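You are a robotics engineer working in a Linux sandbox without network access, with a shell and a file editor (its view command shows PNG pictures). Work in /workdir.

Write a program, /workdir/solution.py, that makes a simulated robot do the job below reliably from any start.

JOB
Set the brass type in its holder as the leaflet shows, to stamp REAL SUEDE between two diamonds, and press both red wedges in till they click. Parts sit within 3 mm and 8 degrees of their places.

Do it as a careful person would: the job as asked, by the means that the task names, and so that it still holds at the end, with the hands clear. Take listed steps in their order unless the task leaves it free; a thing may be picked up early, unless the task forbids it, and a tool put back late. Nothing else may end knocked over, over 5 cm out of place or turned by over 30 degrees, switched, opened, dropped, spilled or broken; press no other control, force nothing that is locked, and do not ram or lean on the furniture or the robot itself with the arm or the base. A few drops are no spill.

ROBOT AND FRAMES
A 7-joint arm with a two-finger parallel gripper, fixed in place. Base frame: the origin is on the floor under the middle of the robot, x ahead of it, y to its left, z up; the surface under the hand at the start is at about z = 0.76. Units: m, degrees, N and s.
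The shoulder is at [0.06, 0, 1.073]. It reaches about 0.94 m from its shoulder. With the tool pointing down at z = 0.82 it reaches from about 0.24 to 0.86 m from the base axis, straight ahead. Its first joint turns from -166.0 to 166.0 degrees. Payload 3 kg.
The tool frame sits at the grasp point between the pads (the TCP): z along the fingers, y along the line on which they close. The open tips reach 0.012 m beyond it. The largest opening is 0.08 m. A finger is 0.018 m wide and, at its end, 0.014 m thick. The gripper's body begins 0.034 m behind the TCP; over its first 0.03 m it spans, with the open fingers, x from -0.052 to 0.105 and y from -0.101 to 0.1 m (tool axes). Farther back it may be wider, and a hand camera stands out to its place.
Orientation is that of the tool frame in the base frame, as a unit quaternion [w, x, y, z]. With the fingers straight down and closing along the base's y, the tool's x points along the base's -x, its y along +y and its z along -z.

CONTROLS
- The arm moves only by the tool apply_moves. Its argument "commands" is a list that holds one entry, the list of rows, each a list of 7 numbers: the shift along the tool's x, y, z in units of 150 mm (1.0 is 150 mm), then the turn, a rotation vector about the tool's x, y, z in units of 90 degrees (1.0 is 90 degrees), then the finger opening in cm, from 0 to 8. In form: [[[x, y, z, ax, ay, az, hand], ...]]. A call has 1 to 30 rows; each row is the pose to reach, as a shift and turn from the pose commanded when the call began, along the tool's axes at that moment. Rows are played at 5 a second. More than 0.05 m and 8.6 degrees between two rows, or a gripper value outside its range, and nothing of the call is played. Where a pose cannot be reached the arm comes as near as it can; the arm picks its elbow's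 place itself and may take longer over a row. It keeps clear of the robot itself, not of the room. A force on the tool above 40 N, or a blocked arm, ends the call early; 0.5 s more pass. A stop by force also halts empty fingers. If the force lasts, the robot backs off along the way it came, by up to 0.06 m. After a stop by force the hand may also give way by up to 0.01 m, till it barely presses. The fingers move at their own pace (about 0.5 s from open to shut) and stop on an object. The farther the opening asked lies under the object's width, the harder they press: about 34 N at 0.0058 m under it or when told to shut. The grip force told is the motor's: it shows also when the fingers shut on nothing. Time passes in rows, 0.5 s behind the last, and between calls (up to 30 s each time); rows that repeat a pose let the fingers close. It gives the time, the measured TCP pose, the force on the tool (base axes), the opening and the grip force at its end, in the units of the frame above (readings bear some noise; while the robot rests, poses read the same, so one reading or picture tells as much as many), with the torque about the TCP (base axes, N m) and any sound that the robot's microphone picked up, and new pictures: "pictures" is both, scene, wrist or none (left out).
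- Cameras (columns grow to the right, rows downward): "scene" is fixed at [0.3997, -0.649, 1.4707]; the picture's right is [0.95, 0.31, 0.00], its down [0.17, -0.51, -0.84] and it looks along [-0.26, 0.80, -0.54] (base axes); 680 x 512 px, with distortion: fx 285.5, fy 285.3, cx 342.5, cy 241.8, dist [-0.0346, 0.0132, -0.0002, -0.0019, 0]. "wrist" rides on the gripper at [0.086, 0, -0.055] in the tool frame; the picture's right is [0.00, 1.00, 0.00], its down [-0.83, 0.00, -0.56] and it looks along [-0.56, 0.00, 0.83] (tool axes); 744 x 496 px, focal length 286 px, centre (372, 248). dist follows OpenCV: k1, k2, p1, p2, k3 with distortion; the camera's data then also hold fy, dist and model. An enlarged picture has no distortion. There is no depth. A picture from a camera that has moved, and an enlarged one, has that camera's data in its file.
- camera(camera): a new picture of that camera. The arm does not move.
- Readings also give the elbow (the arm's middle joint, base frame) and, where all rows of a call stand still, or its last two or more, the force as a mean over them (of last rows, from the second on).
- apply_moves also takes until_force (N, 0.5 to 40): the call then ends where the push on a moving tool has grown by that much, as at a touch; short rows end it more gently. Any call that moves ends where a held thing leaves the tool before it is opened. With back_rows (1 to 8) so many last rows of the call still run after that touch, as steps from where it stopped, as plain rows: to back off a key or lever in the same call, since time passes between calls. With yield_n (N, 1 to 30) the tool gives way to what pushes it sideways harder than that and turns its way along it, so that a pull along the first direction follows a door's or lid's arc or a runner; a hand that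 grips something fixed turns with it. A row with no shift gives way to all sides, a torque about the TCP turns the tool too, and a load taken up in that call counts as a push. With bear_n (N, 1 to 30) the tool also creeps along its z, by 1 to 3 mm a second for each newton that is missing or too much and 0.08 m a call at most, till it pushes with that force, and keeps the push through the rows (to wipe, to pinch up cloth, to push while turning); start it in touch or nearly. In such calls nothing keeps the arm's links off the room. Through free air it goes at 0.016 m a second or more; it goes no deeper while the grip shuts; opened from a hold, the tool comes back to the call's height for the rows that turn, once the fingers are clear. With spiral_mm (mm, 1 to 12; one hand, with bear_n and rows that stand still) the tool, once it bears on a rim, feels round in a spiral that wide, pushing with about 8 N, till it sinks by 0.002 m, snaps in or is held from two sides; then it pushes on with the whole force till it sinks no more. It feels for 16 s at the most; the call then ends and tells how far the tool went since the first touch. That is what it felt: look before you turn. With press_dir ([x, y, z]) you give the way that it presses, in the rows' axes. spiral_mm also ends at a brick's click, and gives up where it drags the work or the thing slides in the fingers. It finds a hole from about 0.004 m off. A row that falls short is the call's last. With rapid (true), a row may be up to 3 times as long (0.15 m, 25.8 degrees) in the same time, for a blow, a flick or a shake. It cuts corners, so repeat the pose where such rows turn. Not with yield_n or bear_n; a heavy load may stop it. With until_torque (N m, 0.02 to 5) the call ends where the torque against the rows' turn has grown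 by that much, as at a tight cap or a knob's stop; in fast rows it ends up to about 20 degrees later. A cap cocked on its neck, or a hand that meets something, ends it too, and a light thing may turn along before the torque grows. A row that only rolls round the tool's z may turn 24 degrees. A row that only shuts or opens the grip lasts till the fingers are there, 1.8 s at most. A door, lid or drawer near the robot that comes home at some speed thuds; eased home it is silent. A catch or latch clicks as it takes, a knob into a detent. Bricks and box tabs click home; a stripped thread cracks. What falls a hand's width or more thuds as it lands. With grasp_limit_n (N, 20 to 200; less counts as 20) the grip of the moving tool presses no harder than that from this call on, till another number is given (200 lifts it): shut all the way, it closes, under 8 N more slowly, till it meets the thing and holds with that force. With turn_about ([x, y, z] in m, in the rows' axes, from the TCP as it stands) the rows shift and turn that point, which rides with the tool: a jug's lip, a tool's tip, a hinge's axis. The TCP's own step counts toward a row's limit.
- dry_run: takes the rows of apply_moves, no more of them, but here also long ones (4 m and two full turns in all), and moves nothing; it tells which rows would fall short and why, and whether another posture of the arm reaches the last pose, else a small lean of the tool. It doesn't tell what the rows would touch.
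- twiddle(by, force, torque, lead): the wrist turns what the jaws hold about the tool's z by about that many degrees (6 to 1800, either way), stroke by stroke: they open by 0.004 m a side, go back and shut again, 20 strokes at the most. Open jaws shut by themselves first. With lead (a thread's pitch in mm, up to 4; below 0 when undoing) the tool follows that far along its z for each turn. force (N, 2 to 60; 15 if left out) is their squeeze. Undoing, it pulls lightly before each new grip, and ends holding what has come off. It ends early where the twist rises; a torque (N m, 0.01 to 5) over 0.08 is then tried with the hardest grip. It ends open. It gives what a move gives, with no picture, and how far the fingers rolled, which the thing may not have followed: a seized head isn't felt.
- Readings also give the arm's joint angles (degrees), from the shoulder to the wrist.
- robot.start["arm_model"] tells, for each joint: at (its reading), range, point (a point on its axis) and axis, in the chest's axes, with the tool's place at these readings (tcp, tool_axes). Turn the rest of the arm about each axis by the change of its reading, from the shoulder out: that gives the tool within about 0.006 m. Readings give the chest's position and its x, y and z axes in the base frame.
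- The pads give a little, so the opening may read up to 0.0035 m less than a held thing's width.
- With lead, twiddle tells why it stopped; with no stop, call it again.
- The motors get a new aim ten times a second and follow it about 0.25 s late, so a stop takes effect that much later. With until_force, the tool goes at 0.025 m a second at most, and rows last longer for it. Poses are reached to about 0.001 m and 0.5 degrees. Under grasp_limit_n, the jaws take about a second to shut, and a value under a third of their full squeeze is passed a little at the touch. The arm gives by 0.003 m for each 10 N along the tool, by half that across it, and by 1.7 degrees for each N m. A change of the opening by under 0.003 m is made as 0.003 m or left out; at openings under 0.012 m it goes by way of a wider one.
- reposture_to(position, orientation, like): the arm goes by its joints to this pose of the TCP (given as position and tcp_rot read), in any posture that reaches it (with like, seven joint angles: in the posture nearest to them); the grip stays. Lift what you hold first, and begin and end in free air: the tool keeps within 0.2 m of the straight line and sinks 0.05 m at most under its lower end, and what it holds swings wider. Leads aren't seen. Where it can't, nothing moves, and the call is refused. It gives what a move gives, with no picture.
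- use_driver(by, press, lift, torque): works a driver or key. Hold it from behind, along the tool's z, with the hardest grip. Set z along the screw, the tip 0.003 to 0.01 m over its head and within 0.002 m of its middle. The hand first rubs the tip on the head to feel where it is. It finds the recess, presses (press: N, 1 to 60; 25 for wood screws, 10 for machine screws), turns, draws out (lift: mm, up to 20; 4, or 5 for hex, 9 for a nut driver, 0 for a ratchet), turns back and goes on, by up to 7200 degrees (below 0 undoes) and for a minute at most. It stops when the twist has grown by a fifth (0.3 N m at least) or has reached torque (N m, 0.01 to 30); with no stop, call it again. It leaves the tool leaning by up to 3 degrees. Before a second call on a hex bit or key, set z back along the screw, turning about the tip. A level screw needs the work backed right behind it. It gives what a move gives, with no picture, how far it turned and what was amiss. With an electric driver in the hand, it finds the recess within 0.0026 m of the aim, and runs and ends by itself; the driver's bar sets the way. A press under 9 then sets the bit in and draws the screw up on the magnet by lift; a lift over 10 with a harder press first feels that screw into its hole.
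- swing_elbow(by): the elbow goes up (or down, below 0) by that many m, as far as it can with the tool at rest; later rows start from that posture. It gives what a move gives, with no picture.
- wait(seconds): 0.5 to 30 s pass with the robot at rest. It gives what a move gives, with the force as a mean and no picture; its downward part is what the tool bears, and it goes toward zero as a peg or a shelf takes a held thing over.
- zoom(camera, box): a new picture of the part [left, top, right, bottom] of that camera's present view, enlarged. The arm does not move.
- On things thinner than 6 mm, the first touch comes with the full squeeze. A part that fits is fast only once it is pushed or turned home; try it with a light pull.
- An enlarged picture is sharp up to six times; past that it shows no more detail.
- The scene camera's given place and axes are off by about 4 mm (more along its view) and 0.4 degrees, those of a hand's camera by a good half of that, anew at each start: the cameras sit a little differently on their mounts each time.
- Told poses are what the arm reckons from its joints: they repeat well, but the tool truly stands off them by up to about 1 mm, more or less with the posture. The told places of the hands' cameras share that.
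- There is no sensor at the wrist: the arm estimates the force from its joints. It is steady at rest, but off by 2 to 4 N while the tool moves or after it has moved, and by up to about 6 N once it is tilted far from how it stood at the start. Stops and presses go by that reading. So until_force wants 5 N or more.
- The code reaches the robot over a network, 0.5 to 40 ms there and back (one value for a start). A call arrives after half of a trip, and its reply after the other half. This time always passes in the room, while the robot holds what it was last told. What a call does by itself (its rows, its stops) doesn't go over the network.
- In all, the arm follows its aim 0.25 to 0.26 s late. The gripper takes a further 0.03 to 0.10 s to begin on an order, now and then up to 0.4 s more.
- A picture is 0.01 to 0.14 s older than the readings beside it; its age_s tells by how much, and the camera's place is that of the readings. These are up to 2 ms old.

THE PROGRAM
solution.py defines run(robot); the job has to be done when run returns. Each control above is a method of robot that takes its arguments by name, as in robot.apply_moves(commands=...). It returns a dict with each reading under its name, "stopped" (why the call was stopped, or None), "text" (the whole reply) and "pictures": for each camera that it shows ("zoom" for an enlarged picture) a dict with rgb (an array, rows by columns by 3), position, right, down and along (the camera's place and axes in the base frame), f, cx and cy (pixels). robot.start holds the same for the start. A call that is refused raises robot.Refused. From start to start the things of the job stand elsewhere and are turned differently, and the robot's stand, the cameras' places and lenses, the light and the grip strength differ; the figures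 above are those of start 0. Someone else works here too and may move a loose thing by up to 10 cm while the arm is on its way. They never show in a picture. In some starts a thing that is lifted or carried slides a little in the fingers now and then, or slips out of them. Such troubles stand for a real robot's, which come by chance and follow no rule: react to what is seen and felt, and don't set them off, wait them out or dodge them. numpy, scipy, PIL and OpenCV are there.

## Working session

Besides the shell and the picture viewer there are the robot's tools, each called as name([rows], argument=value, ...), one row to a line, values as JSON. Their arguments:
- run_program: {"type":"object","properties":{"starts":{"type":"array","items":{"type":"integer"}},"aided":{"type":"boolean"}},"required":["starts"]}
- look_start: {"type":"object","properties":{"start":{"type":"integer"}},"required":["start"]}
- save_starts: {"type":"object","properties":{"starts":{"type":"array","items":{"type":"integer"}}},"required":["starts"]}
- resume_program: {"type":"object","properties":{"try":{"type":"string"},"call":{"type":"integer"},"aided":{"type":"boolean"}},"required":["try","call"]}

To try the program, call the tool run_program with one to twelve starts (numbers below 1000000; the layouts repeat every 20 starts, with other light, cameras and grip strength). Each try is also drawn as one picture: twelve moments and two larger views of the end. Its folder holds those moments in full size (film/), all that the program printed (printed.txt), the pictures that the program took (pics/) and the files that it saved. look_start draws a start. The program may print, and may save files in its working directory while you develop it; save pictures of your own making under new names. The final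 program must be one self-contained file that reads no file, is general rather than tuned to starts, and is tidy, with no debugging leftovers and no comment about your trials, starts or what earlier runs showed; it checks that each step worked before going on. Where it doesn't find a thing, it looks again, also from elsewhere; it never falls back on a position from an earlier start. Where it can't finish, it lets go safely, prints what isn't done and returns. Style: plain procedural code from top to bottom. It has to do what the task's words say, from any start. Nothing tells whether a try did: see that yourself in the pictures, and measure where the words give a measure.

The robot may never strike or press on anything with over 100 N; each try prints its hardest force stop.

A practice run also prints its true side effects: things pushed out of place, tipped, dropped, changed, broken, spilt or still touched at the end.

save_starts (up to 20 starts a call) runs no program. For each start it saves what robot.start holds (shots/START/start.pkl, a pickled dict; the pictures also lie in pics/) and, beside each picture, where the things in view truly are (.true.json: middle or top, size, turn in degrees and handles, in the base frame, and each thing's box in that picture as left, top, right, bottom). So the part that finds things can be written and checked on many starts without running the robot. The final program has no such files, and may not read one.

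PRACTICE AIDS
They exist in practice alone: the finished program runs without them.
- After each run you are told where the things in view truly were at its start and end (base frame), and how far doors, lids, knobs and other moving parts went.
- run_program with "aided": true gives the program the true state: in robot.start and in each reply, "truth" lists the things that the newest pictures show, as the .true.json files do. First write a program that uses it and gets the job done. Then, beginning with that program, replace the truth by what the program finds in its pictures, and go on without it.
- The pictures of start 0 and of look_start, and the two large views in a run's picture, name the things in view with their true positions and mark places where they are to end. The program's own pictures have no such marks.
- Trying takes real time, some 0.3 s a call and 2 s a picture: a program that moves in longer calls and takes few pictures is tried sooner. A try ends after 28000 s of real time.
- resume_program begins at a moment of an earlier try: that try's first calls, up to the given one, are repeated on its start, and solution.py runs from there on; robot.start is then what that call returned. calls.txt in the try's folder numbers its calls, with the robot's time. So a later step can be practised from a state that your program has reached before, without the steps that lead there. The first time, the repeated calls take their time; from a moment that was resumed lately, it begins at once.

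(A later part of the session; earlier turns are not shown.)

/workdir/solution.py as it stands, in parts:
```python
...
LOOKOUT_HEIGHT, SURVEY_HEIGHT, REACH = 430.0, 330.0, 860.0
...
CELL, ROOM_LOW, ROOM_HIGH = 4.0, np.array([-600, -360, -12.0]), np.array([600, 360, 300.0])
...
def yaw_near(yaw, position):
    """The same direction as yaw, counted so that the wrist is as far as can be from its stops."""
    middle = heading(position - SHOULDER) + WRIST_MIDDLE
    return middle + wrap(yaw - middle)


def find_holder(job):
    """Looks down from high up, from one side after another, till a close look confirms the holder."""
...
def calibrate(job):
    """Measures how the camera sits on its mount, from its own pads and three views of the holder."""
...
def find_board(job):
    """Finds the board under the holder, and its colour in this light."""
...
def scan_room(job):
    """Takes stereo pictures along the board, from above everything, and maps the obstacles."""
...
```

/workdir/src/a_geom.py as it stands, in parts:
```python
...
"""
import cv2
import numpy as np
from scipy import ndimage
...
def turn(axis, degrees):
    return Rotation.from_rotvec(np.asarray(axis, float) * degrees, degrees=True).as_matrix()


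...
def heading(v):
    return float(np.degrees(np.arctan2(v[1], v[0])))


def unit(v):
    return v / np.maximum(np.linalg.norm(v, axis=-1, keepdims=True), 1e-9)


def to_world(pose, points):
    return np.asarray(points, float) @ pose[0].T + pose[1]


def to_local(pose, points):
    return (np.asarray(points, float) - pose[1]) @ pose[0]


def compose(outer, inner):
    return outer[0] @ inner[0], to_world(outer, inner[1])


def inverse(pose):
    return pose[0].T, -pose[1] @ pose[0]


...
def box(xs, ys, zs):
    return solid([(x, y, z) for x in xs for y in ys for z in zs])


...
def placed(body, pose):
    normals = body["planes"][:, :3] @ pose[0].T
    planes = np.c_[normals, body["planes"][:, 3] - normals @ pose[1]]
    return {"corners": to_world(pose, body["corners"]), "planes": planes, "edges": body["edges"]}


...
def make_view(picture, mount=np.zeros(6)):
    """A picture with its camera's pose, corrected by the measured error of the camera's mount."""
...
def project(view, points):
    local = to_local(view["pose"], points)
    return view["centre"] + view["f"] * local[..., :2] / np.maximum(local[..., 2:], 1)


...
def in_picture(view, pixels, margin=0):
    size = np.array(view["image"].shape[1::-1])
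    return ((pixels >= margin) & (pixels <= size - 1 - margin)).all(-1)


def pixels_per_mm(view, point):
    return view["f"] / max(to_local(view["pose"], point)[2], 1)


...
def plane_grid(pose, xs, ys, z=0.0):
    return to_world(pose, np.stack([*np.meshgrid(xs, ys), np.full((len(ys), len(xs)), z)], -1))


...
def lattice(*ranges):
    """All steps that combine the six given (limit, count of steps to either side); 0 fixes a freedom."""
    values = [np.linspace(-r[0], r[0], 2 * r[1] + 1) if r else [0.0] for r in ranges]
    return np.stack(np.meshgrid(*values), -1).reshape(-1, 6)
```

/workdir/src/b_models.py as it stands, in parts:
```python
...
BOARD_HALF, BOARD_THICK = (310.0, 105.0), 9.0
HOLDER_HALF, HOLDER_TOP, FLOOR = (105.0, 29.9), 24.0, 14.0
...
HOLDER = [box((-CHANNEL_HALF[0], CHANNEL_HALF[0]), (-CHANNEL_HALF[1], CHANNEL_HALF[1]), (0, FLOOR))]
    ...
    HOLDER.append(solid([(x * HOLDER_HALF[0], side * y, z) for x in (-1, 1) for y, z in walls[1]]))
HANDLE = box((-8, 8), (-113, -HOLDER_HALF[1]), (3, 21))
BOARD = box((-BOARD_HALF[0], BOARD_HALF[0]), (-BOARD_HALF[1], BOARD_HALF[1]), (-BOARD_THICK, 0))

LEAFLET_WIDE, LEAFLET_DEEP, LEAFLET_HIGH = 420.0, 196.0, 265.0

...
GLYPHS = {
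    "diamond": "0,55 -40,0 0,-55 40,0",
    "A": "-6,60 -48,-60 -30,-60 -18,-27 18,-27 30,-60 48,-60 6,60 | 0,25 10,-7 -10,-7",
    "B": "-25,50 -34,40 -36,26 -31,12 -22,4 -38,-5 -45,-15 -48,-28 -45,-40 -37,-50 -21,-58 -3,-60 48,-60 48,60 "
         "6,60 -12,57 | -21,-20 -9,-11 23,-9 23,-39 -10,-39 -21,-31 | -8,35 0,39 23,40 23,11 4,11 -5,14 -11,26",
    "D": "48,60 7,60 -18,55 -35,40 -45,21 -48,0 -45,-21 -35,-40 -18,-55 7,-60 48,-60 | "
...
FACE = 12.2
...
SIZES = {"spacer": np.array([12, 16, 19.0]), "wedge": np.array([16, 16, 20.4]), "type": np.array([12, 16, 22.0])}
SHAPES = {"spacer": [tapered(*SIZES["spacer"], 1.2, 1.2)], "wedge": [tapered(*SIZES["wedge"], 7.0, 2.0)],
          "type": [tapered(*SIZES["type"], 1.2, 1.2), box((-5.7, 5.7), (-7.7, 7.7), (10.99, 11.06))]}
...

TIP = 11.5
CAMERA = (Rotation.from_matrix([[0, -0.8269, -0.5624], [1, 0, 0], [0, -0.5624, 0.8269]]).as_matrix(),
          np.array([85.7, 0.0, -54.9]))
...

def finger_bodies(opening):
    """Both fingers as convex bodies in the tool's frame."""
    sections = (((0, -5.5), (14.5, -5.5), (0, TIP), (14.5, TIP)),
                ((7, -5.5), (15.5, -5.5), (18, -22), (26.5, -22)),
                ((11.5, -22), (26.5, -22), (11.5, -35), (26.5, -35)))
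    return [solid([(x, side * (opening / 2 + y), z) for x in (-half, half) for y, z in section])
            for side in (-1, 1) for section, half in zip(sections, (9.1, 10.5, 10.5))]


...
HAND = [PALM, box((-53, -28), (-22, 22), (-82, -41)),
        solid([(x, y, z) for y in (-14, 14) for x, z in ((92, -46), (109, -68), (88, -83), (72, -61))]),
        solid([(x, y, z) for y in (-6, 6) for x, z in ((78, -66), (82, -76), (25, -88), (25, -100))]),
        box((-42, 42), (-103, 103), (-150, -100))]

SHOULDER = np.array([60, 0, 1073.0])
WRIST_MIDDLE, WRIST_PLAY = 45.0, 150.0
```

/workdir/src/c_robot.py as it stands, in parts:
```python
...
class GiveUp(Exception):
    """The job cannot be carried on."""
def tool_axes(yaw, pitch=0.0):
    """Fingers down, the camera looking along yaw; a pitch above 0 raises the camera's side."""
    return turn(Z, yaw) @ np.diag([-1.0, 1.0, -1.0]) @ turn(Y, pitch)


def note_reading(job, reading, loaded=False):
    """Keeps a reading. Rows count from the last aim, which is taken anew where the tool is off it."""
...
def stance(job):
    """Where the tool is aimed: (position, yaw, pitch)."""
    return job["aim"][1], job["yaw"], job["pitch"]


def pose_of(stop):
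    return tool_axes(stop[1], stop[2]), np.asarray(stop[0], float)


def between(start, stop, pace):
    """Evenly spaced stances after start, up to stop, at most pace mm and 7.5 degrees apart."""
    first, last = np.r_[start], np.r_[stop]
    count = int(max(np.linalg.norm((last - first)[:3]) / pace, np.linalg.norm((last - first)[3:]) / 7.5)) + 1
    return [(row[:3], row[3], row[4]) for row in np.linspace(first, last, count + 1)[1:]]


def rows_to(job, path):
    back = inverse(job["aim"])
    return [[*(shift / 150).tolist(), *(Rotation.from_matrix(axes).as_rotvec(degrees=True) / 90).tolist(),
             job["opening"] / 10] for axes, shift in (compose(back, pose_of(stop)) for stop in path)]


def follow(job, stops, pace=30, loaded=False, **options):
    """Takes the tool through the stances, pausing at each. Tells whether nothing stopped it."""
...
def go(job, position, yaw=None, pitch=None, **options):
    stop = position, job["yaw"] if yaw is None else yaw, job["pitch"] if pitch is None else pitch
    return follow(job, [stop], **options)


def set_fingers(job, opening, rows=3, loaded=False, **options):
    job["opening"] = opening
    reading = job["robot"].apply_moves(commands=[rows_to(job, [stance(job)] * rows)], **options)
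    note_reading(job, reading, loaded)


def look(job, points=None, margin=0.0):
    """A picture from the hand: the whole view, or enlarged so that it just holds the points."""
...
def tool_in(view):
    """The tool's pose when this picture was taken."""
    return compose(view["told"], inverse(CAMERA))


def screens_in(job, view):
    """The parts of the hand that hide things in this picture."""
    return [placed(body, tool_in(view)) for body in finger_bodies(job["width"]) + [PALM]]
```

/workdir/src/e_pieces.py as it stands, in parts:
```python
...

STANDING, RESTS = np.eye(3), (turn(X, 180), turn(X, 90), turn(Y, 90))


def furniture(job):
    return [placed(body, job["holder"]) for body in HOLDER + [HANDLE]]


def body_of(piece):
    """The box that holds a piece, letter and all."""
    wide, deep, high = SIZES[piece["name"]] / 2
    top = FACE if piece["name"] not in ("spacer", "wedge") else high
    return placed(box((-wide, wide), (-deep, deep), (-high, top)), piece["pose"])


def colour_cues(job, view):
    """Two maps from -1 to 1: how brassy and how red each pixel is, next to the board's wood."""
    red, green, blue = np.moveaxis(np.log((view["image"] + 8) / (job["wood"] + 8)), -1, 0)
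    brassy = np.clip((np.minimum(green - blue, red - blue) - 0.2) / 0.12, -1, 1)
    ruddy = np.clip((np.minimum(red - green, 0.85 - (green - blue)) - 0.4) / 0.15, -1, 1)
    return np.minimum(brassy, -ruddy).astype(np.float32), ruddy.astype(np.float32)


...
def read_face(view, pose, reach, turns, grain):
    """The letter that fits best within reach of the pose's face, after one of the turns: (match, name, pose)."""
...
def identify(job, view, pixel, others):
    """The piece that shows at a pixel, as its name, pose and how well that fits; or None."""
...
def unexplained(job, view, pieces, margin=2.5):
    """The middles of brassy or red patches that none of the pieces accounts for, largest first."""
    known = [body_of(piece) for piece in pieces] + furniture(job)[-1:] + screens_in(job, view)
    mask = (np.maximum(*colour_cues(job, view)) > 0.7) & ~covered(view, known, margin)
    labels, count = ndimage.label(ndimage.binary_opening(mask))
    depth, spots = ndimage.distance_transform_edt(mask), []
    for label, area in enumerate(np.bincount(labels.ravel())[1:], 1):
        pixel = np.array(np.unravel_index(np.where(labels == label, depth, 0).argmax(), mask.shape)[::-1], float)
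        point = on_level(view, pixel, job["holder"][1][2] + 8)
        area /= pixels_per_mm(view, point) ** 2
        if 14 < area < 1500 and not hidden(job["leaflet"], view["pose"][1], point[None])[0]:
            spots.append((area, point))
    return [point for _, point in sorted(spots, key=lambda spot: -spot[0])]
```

View /tmp/a.png

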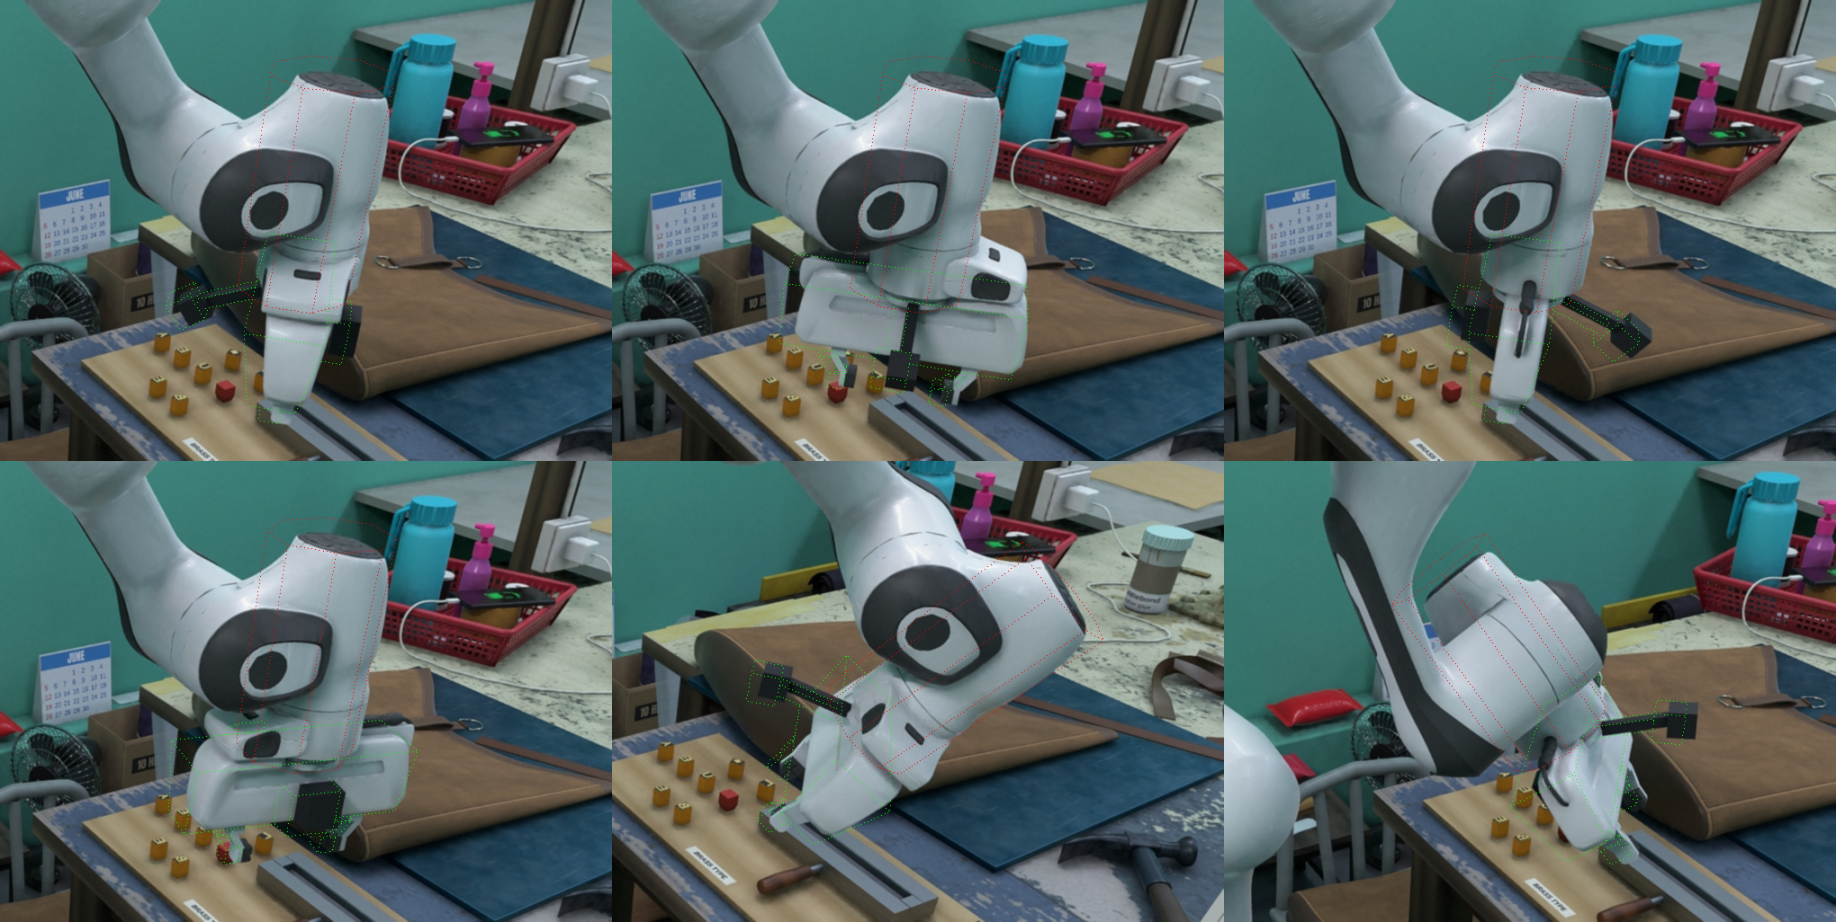

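```bash
cd /workdir
python3 - <<'EOF'
s=open('src/a_geom.py').read()
s=s.replace('import cv2\n','from functools import lru_cache\n\nimport cv2\n')
open('src/a_geom.py','w').write(s)
s=open('src/b_models.py').read()
s=s.replace('def finger_bodies(opening):','@lru_cache(maxsize=None)\ndef finger_bodies(opening):')
s=s.replace('''HANDLE = box''','''HOLDER_BLOCK = box((-HOLDER_HALF[0], HOLDER_HALF[0]), (-HOLDER_HALF[1], HOLDER_HALF[1]), (0, HOLDER_TOP))
HANDLE = box''')
s=s.replace('''LEAFLET_WIDE,''','''BENCH = box((-900, 900), (-900, 900), (-60, -BOARD_THICK))
LEAFLET_WIDE,''',1)
s=s.replace('''TIP = 11.5''','''BOXES = {name: box((-wide / 2, wide / 2), (-deep / 2, deep / 2),
                   (-high / 2, high / 2 if name in ("spacer", "wedge") else FACE))
         for name, (wide, deep, high) in SIZES.items()}
ALIKE = {"diamond": (0, 180), "spacer": (0, 180), "wedge": (0, 90, 180, 270)}

# The row from right to left as the leaflet has it, and the middle of each piece's place in the holder.
ROW = ["wedge", "diamond"] + ["spacer" if letter == " " else letter for letter in "REAL SUEDE"] + ["diamond", "wedge"]
PITCHES = np.array([SIZES[name][0] + (0.4 if name == "wedge" else 0.2) for name in ROW])
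SLOTS = [np.array([x, 0, FLOOR + SIZES[name][2] / 2])
         for name, x in zip(ROW, PITCHES.sum() / 2 - PITCHES.cumsum() + PITCHES / 2)]

TIP, PAD_HALF = 12.0, 9.1''')
s=s.replace('zip(sections, (9.1, 10.5, 10.5))','zip(sections, (PAD_HALF, 10.5, 10.5))')
s=s.replace('box((-42, 42), (-103, 103), (-150, -100))]','''box((-38, 38), (-103, 103), (-150, -100))]
HAND_POINTS = np.vstack([np.linspace(body["corners"][a], body["corners"][b], 12) for body in HAND
                         for a in range(len(body["corners"])) for b in range(a)])''')
s=s.replace('WRIST_MIDDLE, WRIST_PLAY = 45.0, 150.0','UPPER_ARM, FOREARM = 327.0, 440.0\nWRIST_MIDDLE, WRIST_PLAY = 45.0, 155.0')
open('src/b_models.py','w').write(s)
s=open('src/c_robot.py').read()
s=s.replace('finger_bodies(job["width"])','finger_bodies(round(job["width"], 1))')
open('src/c_robot.py','w').write(s)
s=open('src/e_pieces.py').read()
old=s[s.index('def body_of'):s.index('def colour_cues')]
s=s.replace(old,'''def body_of(piece):
    return placed(BOXES[piece["name"]], piece["pose"])


def pieces_but(job, left_out=None):
    """The loose pieces and those that are set, each with its name and pose."""
    in_row = [{"name": name, "pose": compose(job["holder"], pose)} for name, pose in zip(ROW, job["set"])]
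    return in_row + [piece for piece in job["loose"] if piece is not left_out]


''')
s=s.replace('if 14 < area < 1500','if 11 < area < 1500')
s+='''

def note_new_pieces(job, view, wanted, held=()):
    """Takes a closer look at whatever the view shows in the wanted region that is not yet known."""
    count, tried = len(job["loose"]), []
    close = view
    for _ in range(30):
        known = pieces_but(job) + list(held)
        spots = [spot for spot in unexplained(job, view, known)
                 if wanted(spot) and all(np.linalg.norm(spot - other) > 7 for other in tried)]
        if not spots:
            break
        sharpest = 6 * job["lens"]["f"] / to_local(view["pose"], spots[0])[2]
        scale = pixels_per_mm(close, spots[0])
        if scale < min(0.9 * sharpest, 4) or not in_picture(close, project(close, spots[0]), 22 * scale):
            close = look(job, spots[:1], 28)
        piece = identify(job, close, project(close, spots[0]), known)
        if piece and piece["score"] > PLAUSIBLE:
            job["loose"].append(piece)
        else:
            tried.append(spots[0])
    return len(job["loose"]) > count
'''
s=s.replace('STANDING, RESTS = np.eye(3), (turn(X, 180), turn(X, 90), turn(Y, 90))','STANDING, RESTS = np.eye(3), (turn(X, 180), turn(X, 90), turn(Y, 90))\nPLAUSIBLE = 0.62')
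open('src/e_pieces.py','w').write(s)
EOF
cat > src/f_plan.py <<'EOF'


# ---------------------------------------------------------------- room for the hand, routes and grips

GRIP_HEIGHT, CARRY_HEIGHT = 23.8, 68.0
TIP_FROM, TIP_TO = 47.0, -34.0


def boxes_around(job, pieces):
    """The corners and face planes of the furniture (the first four) and of the pieces."""
    boxes = ([placed(body, job["holder"]) for body in (HOLDER_BLOCK, HANDLE)]
             + [placed(body, job["board"]) for body in (BOARD, BENCH)] + [body_of(piece) for piece in pieces])
    return np.array([body["corners"] for body in boxes]), np.array([body["planes"] for body in boxes])


def gaps_to(body, pose, boxes):
    """The least distance from a body at a pose to each of the boxes."""
    corners, planes = boxes
    from_body = (to_local(pose, corners) @ body["planes"][:, :3].T + body["planes"][:, 3]).min(1).max(1)
    from_boxes = (planes[..., :3] @ to_world(pose, body["corners"]).T + planes[..., 3:]).min(2).max(1)
    return np.maximum(from_body, from_boxes)


def wrist_balls(tool):
    """The middles of balls of 55 mm radius that make up the wrist and the forearm's end."""
    up = -tool[0][:, 2]
    knuckle = tool[1] + 210 * up
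    span, out = np.linalg.norm(knuckle - SHOULDER), unit(knuckle - SHOULDER)
    along = np.clip((UPPER_ARM ** 2 - FOREARM ** 2 + span ** 2) / (2 * span), -UPPER_ARM, UPPER_ARM)
    elbow = SHOULDER + along * out + np.sqrt(UPPER_ARM ** 2 - along ** 2) * unit(Z - out[2] * out)
    side = unit(np.cross(up, elbow - knuckle))
    wrist = knuckle + 88 * np.cross(side, up)
    arm = unit(elbow - wrist)
    return np.array([knuckle + 25 * up, knuckle - 25 * up, knuckle - 65 * up, (knuckle + wrist) / 2 + 22 * side,
                     wrist + 30 * side, wrist - 25 * side, wrist - 75 * side,
                     wrist + 70 * arm - 50 * side, wrist + 140 * arm - 40 * side])


def distance_to_obstacles(job, points):
    cells = (to_local(job["board"], points) - ROOM_LOW) / CELL
    inside = np.clip(cells, 0, np.array(job["distances"].shape) - 1)
    near = ndimage.map_coordinates(job["distances"], inside.T, order=1)
    return np.hypot(near, CELL * np.linalg.norm(cells - inside, axis=1))


def room(job, stop, opening, boxes):
    """How much room the hand has in a stance: 1 is just enough, 3 is plenty."""
    tool = pose_of(stop)
    needs = np.where(np.arange(len(boxes[0])) < 4, 0.5, 1.5)
    fingers, balls = finger_bodies(round(opening)), wrist_balls(tool)
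    points = to_world(tool, np.vstack([HAND_POINTS] + [body["corners"] for body in fingers]))
    return min(3.0, distance_to_obstacles(job, points).min() / 8, (distance_to_obstacles(job, balls).min() - 55) / 6,
               (balls[:, 2].min() - 55 - job["board"][1][2]) / 40,
               min((gaps_to(body, tool, boxes) / needs).min() for body in fingers),
               min(gaps_to(body, tool, boxes).min() for body in HAND) / 2.5)


def suits_wrist(stop):
    """Whether the wrist is within its play and the hand does not lean far toward the shoulder."""
    outward = unit((stop[0] - SHOULDER) * [1, 1, 0])
    return (abs(stop[1] - heading(outward) - WRIST_MIDDLE) < WRIST_PLAY
            and tool_axes(stop[1], stop[2])[:, 2] @ outward < 0.3)


def stance_of(pose):
    axes, position = pose
    return (position, yaw_near(heading(axes[:, 1]) - 90, position),
            float(np.degrees(np.arctan2(axes[2, 0], -axes[2, 2]))))


def at_height(stop, z):
    return np.r_[stop[0][:2], z], stop[1], stop[2]


def hover_over(job, stop):
    return at_height(stop, max(job["holder"][1][2] + CARRY_HEIGHT, stop[0][2] + 30))


def route(job, stop):
    """Stances that lead to stop, over the pieces and clear of what stands around."""
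    start, boxes = hover_over(job, at_height(stance(job), job["aim"][1][2] - 30)), boxes_around(job, pieces_but(job))
    opening = max(job["opening"], job["width"])
    enough = 0.95 * min(2, room(job, start, opening, boxes), room(job, stop, opening, boxes))
    best = -np.inf, None
    for lift in (0, 30, 80, 260):
        top = max(start[0][2], stop[0][2], job["holder"][1][2] + CARRY_HEIGHT + lift)
        first, last = at_height(start, top), at_height(stop, top)
        hub = np.r_[to_world(job["board"], [0, -30, 0])[:2], top]
        for pivot in (None, first[0], last[0], hub):
            turning = [] if pivot is None else [(pivot, *first[1:]), (pivot, *last[1:])]
            stops = [start, first, *turning, last, stop]
            least = min(room(job, step, opening, boxes) for a, b in zip(stops, stops[1:]) for step in between(a, b, 20))
            if least >= enough:
                return [b for a, b in zip([stance(job)] + stops, stops) if np.abs(np.r_[a] - np.r_[b]).max() > 0.3]
            best = max(best, (least, stops), key=lambda entry: entry[0])
    if best[0] < 0.5:
        raise GiveUp("there is no clear way for the hand")
    return best[1]


def within_reach(job, stops):
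    path = []
    for start, stop in zip([stance(job)] + stops, stops):
        path += between(start, stop, 60)[::-5][::-1]
    return "row" not in job["robot"].dry_run(commands=[rows_to(job, path[-30:])])["text"].partition("fall short")[2]


def lowest_point(body, axes):
    return (body["corners"] @ axes[2]).min()


def grips(job, piece, index):
    """The ways to take a piece, cheapest first.

    Each is meant to "set" it in the row's place of that index, to "tip" it by a quarter turn
    toward standing, or to "move" it, as it is, to where there is more room.
    """
    name, (axes, middle) = piece["name"], piece["pose"]
    size, upright = SIZES[name], axes[2, 2] > 0.9
    foot = middle[2] - np.abs(axes[2]) @ size / 2
    ways = []
    if upright and name == ROW[index]:
        row_boxes = boxes_around(job, [other for other in job["loose"] if other is not piece])
        for twist in ALIKE.get(name, (0,)):
            pose = axes @ turn(Z, twist), middle
            for yaw in (0, 180):
                tool = tool_axes(yaw), np.array([size[0] / 2 - PAD_HALF - 0.9, 0, GRIP_HEIGHT - size[2] / 2])
                final = stance_of(compose(job["holder"], (tool[0], SLOTS[index] + tool[1])))
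                if suits_wrist(final) and room(job, final, size[1] + 6, row_boxes) >= 1:
                    ways.append((0.0, "set", stance_of(compose(pose, tool)), size[1], pose))
    for k in np.flatnonzero(np.abs(axes[2]) < 0.5):
        for forward in (np.cross(axes[:, k], Z), np.cross(Z, axes[:, k])):
            yaw = yaw_near(heading(forward), middle)
            length = np.abs(forward @ axes) @ size
            if forward @ axes[:, 2] > 0.9 or axes[2, 2] < -0.9:
                place = np.r_[(middle + forward * (18 - length / 2))[:2], foot + 17.0]
                ways.append((3.0, "tip", (place, yaw, TIP_FROM), size[k], piece["pose"]))
            for pitch in (0, 15, -15, 28, -28, 40):
                slant = tool_axes(yaw, pitch)
                height = max(2 * middle[2] - foot - 10.5, foot + 2.2) - lowest_point(finger_bodies(0)[0], slant)
                place = np.r_[(middle - 4 * slant[:, 2])[:2], height]
                ways.append((6.0 + abs(pitch) / 30 + 2 * (k == 2), "move", (place, yaw, pitch), size[k], piece["pose"]))
    boxes, found = boxes_around(job, pieces_but(job, piece)), []
    for cost, purpose, stop, width, pose in ways:
        for slack in (10, 5) if suits_wrist(stop) else ():
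            space = min(room(job, step, width + slack, boxes) for step in (stop, hover_over(job, stop)))
            if space >= (0.5 if purpose == "move" else 1):
                found.append({"cost": cost + 3 / space + 0.7 * (slack < 10) + abs(stop[1] - job["yaw"]) / 300,
                              "purpose": purpose, "stop": stop, "width": width, "opening": width + slack,
                              "piece": piece, "pose": pose})
    return sorted(found, key=lambda grip: grip["cost"])


def parkings(job, held, pitch, index):
    """Stances that put the held piece down on the board where it is easy to take again, best first."""
    others, board = pieces_but(job), job["board"]
    boxes = boxes_around(job, others)
    spots = plane_grid(board, np.arange(-270, 271, 15.0), np.arange(-80, 81, 15.0)).reshape(-1, 3)
    free = np.array([np.delete(gaps_to(BOXES["type"], (board[0], spot + 11 * Z), boxes), [2, 3]).min() for spot in spots])
    order = np.argsort(np.linalg.norm(spots - board[1], axis=1) / 30 - np.minimum(free, 38))
    for limit in (5.0, 7.5, np.inf):
        for spot in spots[order[:36]]:
            found = []
            for yaw in heading(board[0][:, 0]) + np.arange(0, 360, 45):
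                slant = tool_axes(yaw, pitch)
                axes = slant @ held["grip"][0]
                middle = spot - Z * lowest_point(SHAPES[held["name"]][0], axes)
                stop = stance_of((slant, middle - slant @ held["grip"][1]))
                space = room(job, stop, job["width"] + 9, boxes) if suits_wrist(stop) else 0
                if space >= 1:
                    down = np.abs(axes[2]).argmax()
                    level = Rotation.align_vectors([Z], [axes[:, down] * np.sign(axes[2, down])])[0].as_matrix()
                    piece = {"name": held["name"], "pose": (level @ axes, spot + Z * SIZES[held["name"]][down] / 2)}
                    then = [grip["cost"] for grip in grips(job, piece, index)] + [20]
                    cost = then[0] - 3 * (piece["pose"][0][2, 2] < 0.9) + 3 / space + abs(stop[1] - job["yaw"]) / 300
                    found += [(cost, stop, piece)] if cost < limit else []
            yield from (entry[1:] for entry in sorted(found, key=lambda entry: entry[0]))
EOF
cat > src/g_job.py <<'EOF'


# ---------------------------------------------------------------- handling the pieces

SQUEEZE, TOUCH, HARDEST_PRESS = 20, 9, 38
WEDGE_PROUD = 2.0


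def reach(job, stop, **options):
    """Goes to a stance, and once more if the tool came to rest off it."""
    for _ in range(3):
        if not follow(job, [stop], **options):
            return False
        if np.linalg.norm(job["aim"][1] - stop[0]) < 0.1:
            break
    return True


def travel(job, stop):
    stops = route(job, stop)
    arrived = not stops or follow(job, stops, pace=20 if job["held"] else 35)
    return arrived and (np.linalg.norm(job["aim"][1] - stop[0]) < 0.4 or reach(job, stop))


def rise(job):
    follow(job, [at_height(stance(job), max(job["aim"][1][2], job["holder"][1][2] + CARRY_HEIGHT))], pace=10)


def survey(job, thorough=False):
    """Makes the list of loose pieces anew, from high over the bench; if thorough, from more sides."""
    job["loose"] = []
    board = job["board"]
    stations = [(-250, -150, 0), (0, -150, 0), (250, -150, 0)]
    if to_local(board, job["aim"][1])[0] > 0:
        stations.reverse()
    if thorough:
        stations += [(330, -40, 0), (110, -20, 0), (-110, -20, 0), (-330, -40, 0), (-120, 60, -90), (120, 60, 90)]
    for x, y, swing in stations:
        yaw = heading(board[0][:, 1]) + swing
        place = to_world(board, [x, y, SURVEY_HEIGHT]) + CAMERA[1][0] * turn(Z, yaw)[:, 0]
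        if not travel(job, (place, yaw_near(yaw, place), 0.0)):
            continue
        half = 260 if thorough else 150
        region = to_world(board, [(x + dx, y, 0) for dx in (-half, half) for y in (-150, 170)])

        def wanted(spot):
            local = to_local(board, spot)
            return abs(local[0] - x) < half and abs(local[1]) < BOARD_HALF[1] + half - 60

        note_new_pieces(job, look(job, region), wanted)


def inspect(job, piece):
    """Looks at a piece and its surroundings from near by. Returns it as it is now, or None if it is gone."""
    view = look(job, piece["pose"][1][None], 23)
    fresh = identify(job, view, project(view, piece["pose"][1]), pieces_but(job, piece))
    job["loose"] = [other for other in job["loose"] if other is not piece]
    if not fresh or fresh["score"] < PLAUSIBLE:
        return None
    job["loose"].append(fresh)
    if np.linalg.norm(fresh["pose"][1] - piece["pose"][1]) > 8:
        return dict(fresh)
    note_new_pieces(job, look(job), lambda spot: np.linalg.norm(spot - fresh["pose"][1]) < 50)
    return fresh


def best_grip(job, index):
    """The cheapest grip on a piece that is, or else may be, the one for this place in the row."""
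    for name in [ROW[index]] + ["type"] * (ROW[index] in GLYPHS):
        found = [grip for piece in job["loose"] if piece["name"] == name for grip in grips(job, piece, index)]
        for grip in sorted(found, key=lambda grip: grip["cost"] + 0.5 * (grip["piece"] is not job["inspected"])):
            if within_reach(job, [hover_over(job, grip["stop"]), grip["stop"]]):
                return grip
    return None


def approach(job, index):
    """Brings the open hand over a piece, with a grip that rests on a look taken from there."""
    job["inspected"], searches = None, 0
    for _ in range(14):
        grip = best_grip(job, index)
        if grip is None:
            searches += 1
            if searches > 2:
                break
            survey(job, thorough=searches > 1)
            continue
        above = hover_over(job, grip["stop"])
        job["opening"] = grip["opening"]
        if grip["piece"] is job["inspected"] and np.abs(np.r_[above] - np.r_[stance(job)]).max() < 10:
            return grip
        job["inspected"] = None
        if travel(job, above):
            job["inspected"] = inspect(job, grip["piece"])
            if job["inspected"] is None:
                survey(job)
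    raise GiveUp("no %s was found that the hand can take" % ROW[index])


def still_held(job):
    return job["width"] > 8 and "left" not in (job["reading"]["stopped"] or "")


def pick(job, grip):
    """Takes the piece and lifts it. Tells whether it is in the hand."""
    stop, piece = grip["stop"], grip["piece"]
    reach(job, hover_over(job, stop))
    if not (reach(job, at_height(stop, stop[0][2] + 14), pace=10, until_force=TOUCH)
            and reach(job, stop, pace=4, until_force=TOUCH)):
        rise(job)
        return False
    in_hand = compose(inverse(job["tool"]), grip["pose"])
    in_hand[1][1] = 0
    set_fingers(job, 0, 8, loaded=True, grasp_limit_n=SQUEEZE)
    if abs(job["width"] + 0.6 - grip["width"]) > 2.5 and (grip["purpose"] == "set" or job["width"] < 8):
        set_fingers(job, grip["opening"], 4)
        rise(job)
        return False
    job["loose"] = [other for other in job["loose"] if other is not piece]
    job["held"] = {"name": piece["name"], "grip": in_hand, "from": stop}
    rise(job)
    return still_held(job)


def held_piece(job, tool=None):
    return {"name": job["held"]["name"], "pose": compose(tool or job["tool"], job["held"]["grip"])}


def check_grip(job):
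    """Measures how the piece sits between the fingers. Returns the picture, or None if that fails."""
    held = job["held"]
    view = look(job, held_piece(job)["pose"][1][None], 23)
    tool, screens = tool_in(view), screens_in(job, view)
    best = 0.0, None
    for twist in (0, 12, -12, 24, -24, 36, -36):
        start = compose(tool, compose((turn(Y, twist), 7 * (Z - turn(Y, twist) @ Z)), held["grip"]))
        pose, share, _ = fit([view], SHAPES[held["name"]], start, (3, 0.4, 3, 1, 6, 1),
                             lattice((6, 15), (0.8, 2), (6, 15), 0, (6, 3), 0), screens, tool[0])
        best = max(best, (share, pose), key=lambda entry: entry[0])
        if share > 0.62:
            break
    if best[0] < 0.4:
        return None
    held["grip"] = compose(inverse(tool), best[1])
    return view


def let_go(job, opening):
    """Takes the load off the tool, opens the fingers and lifts the hand."""
    if job["reading"]["stopped"]:
        go(job, job["aim"][1] + 1.5 * Z, pace=1)
    job["held"] = None
    set_fingers(job, opening, 5)
    rise(job)


def lower(job, stop):
    """Brings the held piece down, slowly at the end, and no farther than its first firm touch."""
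    return (follow(job, [at_height(stop, stop[0][2] + 6)], pace=5, until_force=TOUCH)
            and follow(job, [stop], pace=1.5, loaded=True, until_force=TOUCH))


def park(job, pitch, index):
    """Puts the held piece down on a free part of the board. Tells whether it got there."""
    checked = False
    for _ in range(5):
        stop, piece = next(((stop, piece) for stop, piece in parkings(job, job["held"], pitch, index)
                            if within_reach(job, [hover_over(job, stop), stop])), (None, None))
        if stop is None:
            raise GiveUp("there is no room on the board to put a piece down")
        if not travel(job, hover_over(job, stop)) or not still_held(job):
            return False
        check_grip(job)
        spot = piece["pose"][1]
        if not note_new_pieces(job, look(job), lambda seen: np.linalg.norm(seen - spot) < 50, [held_piece(job)]):
            break
    axes, middle = held_piece(job, pose_of(stop))["pose"]
    drop = middle[2] + lowest_point(SHAPES[piece["name"]][0], axes) - job["board"][1][2]
    lower(job, at_height(stop, stop[0][2] - min(drop, 1.0)))
    if not still_held(job):
        return False
    let_go(job, job["width"] + 9)
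    job["loose"].append(piece)
    return True


def refit_holder(job, views):
    """Measures the holder anew in pictures from near by. Tells whether it is still about where it was."""
    pieces = pieces_but(job) + ([held_piece(job)] if job["held"] else [])
    screens = screens_in(job, views[0]) + [body_of(piece) for piece in pieces]
    pose, share, _ = fit(views, HOLDER, job["holder"], (1.5, 1.5, 0.15, 0, 0, 0.5),
                         lattice((3, 8), (3, 8), 0, 0, 0, (1, 3)), screens, job["holder"][0])
    if share > 0.35:
        job["holder"] = pose
    return share > 0.35


def insert(job, index):
    """Lowers the held piece into the channel and slides it to its place. Tells whether it is in."""
    name, held = ROW[index], job["held"]
    wedge = name == "wedge"

    def stance_for(shift):
        piece = compose(job["holder"], (np.eye(3), SLOTS[index] + shift))
        return stance_of(compose(piece, inverse(held["grip"])))

    aside = np.array([0 if wedge else -1.2, 0, 0])
    for attempt in range(3):
        if not travel(job, stance_for(aside + 30 * Z)) or not still_held(job):
            return False
        before = held["grip"]
        view = check_grip(job)
        if not refit_holder(job, [look(job)] + ([view] if view else [])):
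            job["holder moved"] = True
            return False
        pad = to_local(held["grip"], [(x, 0, z) for x in (-PAD_HALF, PAD_HALF) for z in (-5, TIP)])
        if view is None or pad[:, 0].max() > SIZES[name][0] / 2 + 0.4 or abs(stance_for(aside)[2]) > 8:
            return False
        if np.linalg.norm(held["grip"][1] - before[1]) < 2 and np.trace(held["grip"][0] @ before[0].T) > 2.995:
            break
    if not (reach(job, stance_for(aside + 26 * Z), pace=4)
            and follow(job, [stance_for(aside + 14 * Z)], pace=4, loaded=True, until_force=TOUCH)
            and follow(job, [stance_for(aside + (WEDGE_PROUD if wedge else 0.3) * Z)], pace=1.5, loaded=True,
                       until_force=TOUCH)):
        rise(job)
        return False
    if not wedge:
        follow(job, [stance_for(0.3 * Z)], pace=0.6, loaded=True)
    let_go(job, SIZES[name][1] + 6)
    return True


def sits_in_place(job, index, views, proud=0.0):
    """The pose in the holder of the piece at this place of the row, if it sits well there; else None."""
    name, holder = ROW[index], job["holder"]
    neighbours = [piece for k, piece in enumerate(pieces_but(job)) if k != index or index >= len(job["set"])]
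    screens = furniture(job) + screens_in(job, views[0]) + [body_of(piece) for piece in neighbours]
    pose, share, _ = fit(views, SHAPES[name], compose(holder, (np.eye(3), SLOTS[index] + proud * Z)),
                         (2, 0.5, 0.1, 0, 0, 1), lattice((3.5, 12), (0.6, 2), 0, 0, 0, 0), screens, holder[0], 4)
    local = compose(inverse(holder), pose)
    if name in GLYPHS:
        match, read, turned = read_face(views[0], pose, 0.6, ALIKE.get(name, (0, 180))[:2 - (name in ALIKE)], 0.2)
        share *= match > 0.7 and read == name and turned[0][:, 0] @ pose[0][:, 0] > 0
    return local if share > 0.4 and abs(local[1][0] - SLOTS[index][0]) < 1.6 else None


def press_wedge(job, index):
    """Pushes the wedge down with the shut fingertips, a little at a time. Tells whether it clicked."""
    top = SLOTS[index] + [3 * np.sign(SLOTS[index][0]), 0, SIZES["wedge"][2] / 2 + WEDGE_PROUD + TIP]
    stop = to_world(job["holder"], top), job["yaw"], 0.0
    set_fingers(job, 0, 6)
    reach(job, at_height(stop, stop[0][2] + 12), pace=8)
    reach(job, at_height(stop, stop[0][2] + 2), pace=3)
    idle, clicked = job["reading"]["contact_force"][2], False
    for depth in np.arange(2, 26, 2.0):
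        moved = follow(job, [at_height(stop, stop[0][2] - depth)], pace=1.5, loaded=True)
        clicked = bool(job["reading"].get("heard"))
        if clicked or not moved or job["reading"]["contact_force"][2] - idle > HARDEST_PRESS - 5:
            break
    follow(job, [at_height(stop, stop[0][2] + 8)], pace=4)
    rise(job)
    return clicked


def set_piece(job, index):
    """Gets the right piece into this place of the row, by way of a free spot on the board if need be."""
    for _ in range(14):
        if job.pop("holder moved", False):
            get_bearings(job)
        grip = approach(job, index)
        if not pick(job, grip):
            done = not job["held"]
        elif grip["purpose"] != "set":
            done = park(job, TIP_TO if grip["purpose"] == "tip" else grip["stop"][2], index)
        elif insert(job, index):
            view = look(job, to_world(job["holder"], SLOTS[index][None] + 8 * Z), 24)
            pose = sits_in_place(job, index, [view], WEDGE_PROUD * (ROW[index] == "wedge"))
            if pose and (ROW[index] != "wedge" or press_wedge(job, index) or press_wedge(job, index)):
                job["set"].append((pose[0], np.r_[pose[1][:2], SLOTS[index][2]]))
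                return
            done = False
        elif job.get("holder moved"):
            done = put_back(job)
        else:
            done = still_held(job) and park(job, 0.0, index)
        if not done:
            if job["held"] and still_held(job):
                put_back(job)
            job["held"], job["opening"] = None, 30
            survey(job)
    raise GiveUp("the %s would not go into its place" % ROW[index])


def put_back(job):
    """Returns the held piece to where it was taken from."""
    stop = job["held"]["from"]
    if travel(job, hover_over(job, stop)):
        lower(job, stop)
    let_go(job, job["width"] + 6)
    return True


def get_bearings(job):
    job["opening"] = 80
    find_holder(job)
    calibrate(job)
    find_board(job)
    scan_room(job)
    survey(job)


def run(robot):
    job = {"robot": robot, "aim": (np.eye(3), np.zeros(3)), "yaw": 0.0, "pitch": 0.0, "opening": 80,
           "mount": np.zeros(6), "lens": make_view(robot.start["pictures"]["wrist"]),
           "set": [], "loose": [], "held": None}
    note_reading(job, robot.start)
    try:
        get_bearings(job)
        for index in range(len(ROW)):
            set_piece(job, index)
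        print("Done: the row is set and both wedges have clicked.")
    except (GiveUp, robot.Refused) as trouble:
        print("Not done: %s. Still to set: %s." % (trouble, ", ".join(ROW[len(job["set"]):])))
    go(job, job["aim"][1] + 100 * Z)
EOF
cat > src/z_debug.py <<'EOF'


import pickle, time as _time, traceback
np.set_printoptions(precision=2, suppress=True, linewidth=220)
_LOG = open('log.txt', 'w', buffering=1); _J = {}; _depth = [0]; _views = []
def _log(*a):
    j = _J.get('job'); t = j['reading']['time'] if j and 'reading' in j else 0
    print('%6.1f %s' % (t, '  ' * _depth[0]), *a, file=_LOG)
def _loc(p):
    j = _J['job']; return to_local(j['holder'], p).round(1) if 'holder' in j else p
def _pc(p):
    if not p: return p
    a = _J['job']['holder'][0].T @ p['pose'][0]
    return '%s%s %s %.2f' % (p['name'], _loc(p['pose'][1]), 'y%.0f' % heading(a[:, 0]) if a[2, 2] > .9 else 'up%s' % a[:, 2].round(1), p.get('score', 0))
def _st(s): return '%s y%.0f p%.0f' % (_loc(s[0]), s[1], s[2])
def _wrap(name, after=None, before=None, nest=False):
    f = globals()[name]
    def g(*a, **k):
        if a and isinstance(a[0], dict) and 'robot' in a[0]: _J['job'] = a[0]
        if before: _log(name, before(*a, **k))
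        _depth[0] += nest; t = _time.process_time()
        try: r = f(*a, **k)
        finally: _depth[0] -= nest
        if after:
            m = after(r, *a, **k); t = _time.process_time() - t
            if m is not None: _log(name, '->', m, '(%.0fs)' % t if t > 3 and not nest else '')
        return r
    globals()[name] = g
_fit = fit; _last = {}
def fit(*a, **k):
    r = _fit(*a, **k); _last['share'] = r[1]; _last['pose'] = r[0]; return r
def _keep(r, job, *a, **k):
    _views.append(dict(r, image=None, time=job['reading']['time'], state={k: (list(v) if isinstance(v, list) else dict(v) if k == 'held' and v else v) for k, v in job.items() if k in ('holder', 'board', 'loose', 'set', 'held', 'width', 'wood', 'leaflet', 'mount')}))
_wrap('look', _keep)
_wrap('note_reading', lambda r, j, rd, *a: ('%s | %s | F%s w%.1f %s' % (rd['stopped'], rd.get('heard'), rd['contact_force'], j['width'], _loc(j['tool'][1]))) if rd['stopped'] or rd.get('heard') else None)
_wrap('calibrate', lambda r, j: '%.2f %s %s %.2f' % (r, j['mount'], j['holder'][1], heading(j['holder'][0][:, 0])))
_wrap('scan_room', lambda r, j: [_loc(b['corners'][:3]).tolist() for b in j['leaflet']])
_wrap('survey', lambda r, j, **k: 'v%d n=%d ' % (len(_views), len(j['loose'])) + '; '.join(map(_pc, j['loose'])))
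_wrap('set_piece', None, lambda j, i: '==== %d %s' % (i, ROW[i]), True)
_wrap('inspect', lambda r, j, p: 'v%d %s' % (len(_views) - 2, _pc(r)))
_wrap('pick', lambda r, j, g: '%s %s %s cost %.1f open %.0f w%.1f' % (r, g['purpose'], _st(g['stop']), g['cost'], g['opening'], j['width']))
_wrap('within_reach', lambda r, j, s: None if r else 'no ' + _st(s[-1]))
_wrap('route', lambda r, j, s: None if len(r) < 3 else ' > '.join(map(_st, r)))
_wrap('check_grip', lambda r, j: 'v%d %s %.2f %s pitch %.1f' % (len(_views) - 1, r is not None, _last['share'], j['held']['grip'][1], (np.degrees(np.arctan2(j['held']['grip'][0][0, 2], -j['held']['grip'][0][2, 2])))))
_H0 = []
def _rh(r, j, v):
    _H0.append(j['holder']); return '%s %.2f %s %.2f' % (r, _last['share'], to_local(_H0[0], j['holder'][1]), heading(j['holder'][0][:, 0]))
_wrap('refit_holder', _rh)
_wrap('let_go', None, lambda j, o: '%s F%s' % (_st(stance_of(j['tool'])), j['reading']['contact_force']))
_wrap('park', lambda r, j, *a: '%s %s' % (r, _pc(j['loose'][-1])))
_wrap('insert', lambda r, *a: r if not r else None)
_wrap('sits_in_place', lambda r, j, i, *a: 'v%d %s %.2f %s' % (len(_views) - 1, r is not None, _last['share'], to_local(j['holder'], _last['pose'][1]) - SLOTS[i]))
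_wrap('press_wedge', lambda r, *a: r)
_wrap('note_new_pieces', lambda r, j, v, w, *a: _pc(j['loose'][-1]) if r and j['aim'][1][2] < 1000 else None)
_run = run
def run(robot):
    try: _run(robot)
    finally:
        j = _J['job']; _log('end', len(j['set']))
        pickle.dump((_views, j.get('distances', np.zeros(1)).astype(np.float16)), open('views.pkl', 'wb'))
EOF
cat > build.sh <<'EOF'
#!/bin/bash
cd /workdir
if [ "$1" = final ]; then cat src/[a-y]_*.py > solution.py; else cat src/[a-z]_*.py > solution.py; fi
python3 -c "compile(open('solution.py').read(),'s','exec')"
EOF
chmod +x build.sh; ./build.sh dev; python3 -c "
from dev import *
print(len(HAND_POINTS),[s[0] for s in SLOTS])"
```

```text
1680 [np.float64(81.39999999999999), np.float64(67.1), np.float64(54.9), np.float64(42.699999999999996), np.float64(30.499999999999993), np.float64(18.29999999999999), np.float64(6.099999999999985), np.float64(-6.100000000000017), np.float64(-18.30000000000002), np.float64(-30.50000000000002), np.float64(-42.70000000000001), np.float64(-54.9), np.float64(-67.1), np.float64(-81.39999999999999)]
```

run_program(starts=[13])

```text
start 13: the program ran to its end; ended at 628 s after 565 calls; force stops 0; side effects: none; picture: runs/015_start13/film.png
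truly, at the start (base frame, m): diamond type middle [0.244, 0.637, 0.781], turned -45.0 degrees; letter r type middle [0.431, 0.264, 0.781], turned -45.0 degrees; letter e type middle [0.15, 0.544, 0.781], turned -45.0 degrees; letter a type middle [0.136, 0.651, 0.781], turned -45.0 degrees; letter l type middle [0.274, 0.607, 0.781], turned -45.0 degrees; blank spacer middle [0.583, 0.295, 0.778], turned -50.0 degrees; letter s type middle [0.477, 0.311, 0.781], turned -45.0 degrees; letter u type middle [0.197, 0.591, 0.781], turned -45.0 degrees; letter e type middle [0.167, 0.621, 0.781], turned -45.0 degrees; letter d type middle [0.415, 0.302, 0.781], turned 162.0 degrees; letter e type middle [0.524, 0.357, 0.781], turned -45.0 degrees; diamond type middle [0.493, 0.388, 0.781], turned -45.0 degrees; red locking wedge middle [0.227, 0.56, 0.779], turned -45.0 degrees; red locking wedge middle [0.538, 0.25, 0.779], turned -45.0 degrees; letter f type middle [0.508, 0.28, 0.781], turned -45.0 degrees; letter o type middle [0.491, 0.203, 0.781], turned -45.0 degrees
truly, at the end (base frame, m): diamond type middle [0.314, 0.523, 0.795], turned -45.0 degrees; letter r type middle [0.401, 0.437, 0.795], turned -45.0 degrees; letter e type middle [0.393, 0.445, 0.795], turned -45.0 degrees; letter a type middle [0.384, 0.454, 0.795], turned -45.0 degrees; letter l type middle [0.376, 0.462, 0.795], turned -45.0 degrees; blank spacer middle [0.367, 0.471, 0.792], turned 135.0 degrees; letter s type middle [0.358, 0.479, 0.795], turned -45.0 degrees; letter u type middle [0.35, 0.488, 0.795], turned -44.0 degrees; letter e type middle [0.34, 0.497, 0.795], turned -45.0 degrees; letter d type middle [0.332, 0.506, 0.795], turned -45.0 degrees; letter e type middle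 [0.323, 0.514, 0.795], turned -45.0 degrees; diamond type middle [0.409, 0.428, 0.795], turned 135.0 degrees; red locking wedge middle [0.419, 0.418, 0.793], turned -135.0 degrees; red locking wedge middle [0.305, 0.533, 0.793], turned 135.0 degrees; type holder middle [0.333, 0.446, 0.781], turned -45.0 degrees; type board middle [0.337, 0.451, 0.764], turned -45.0 degrees
Done: the row is set and both wedges have clicked.
```

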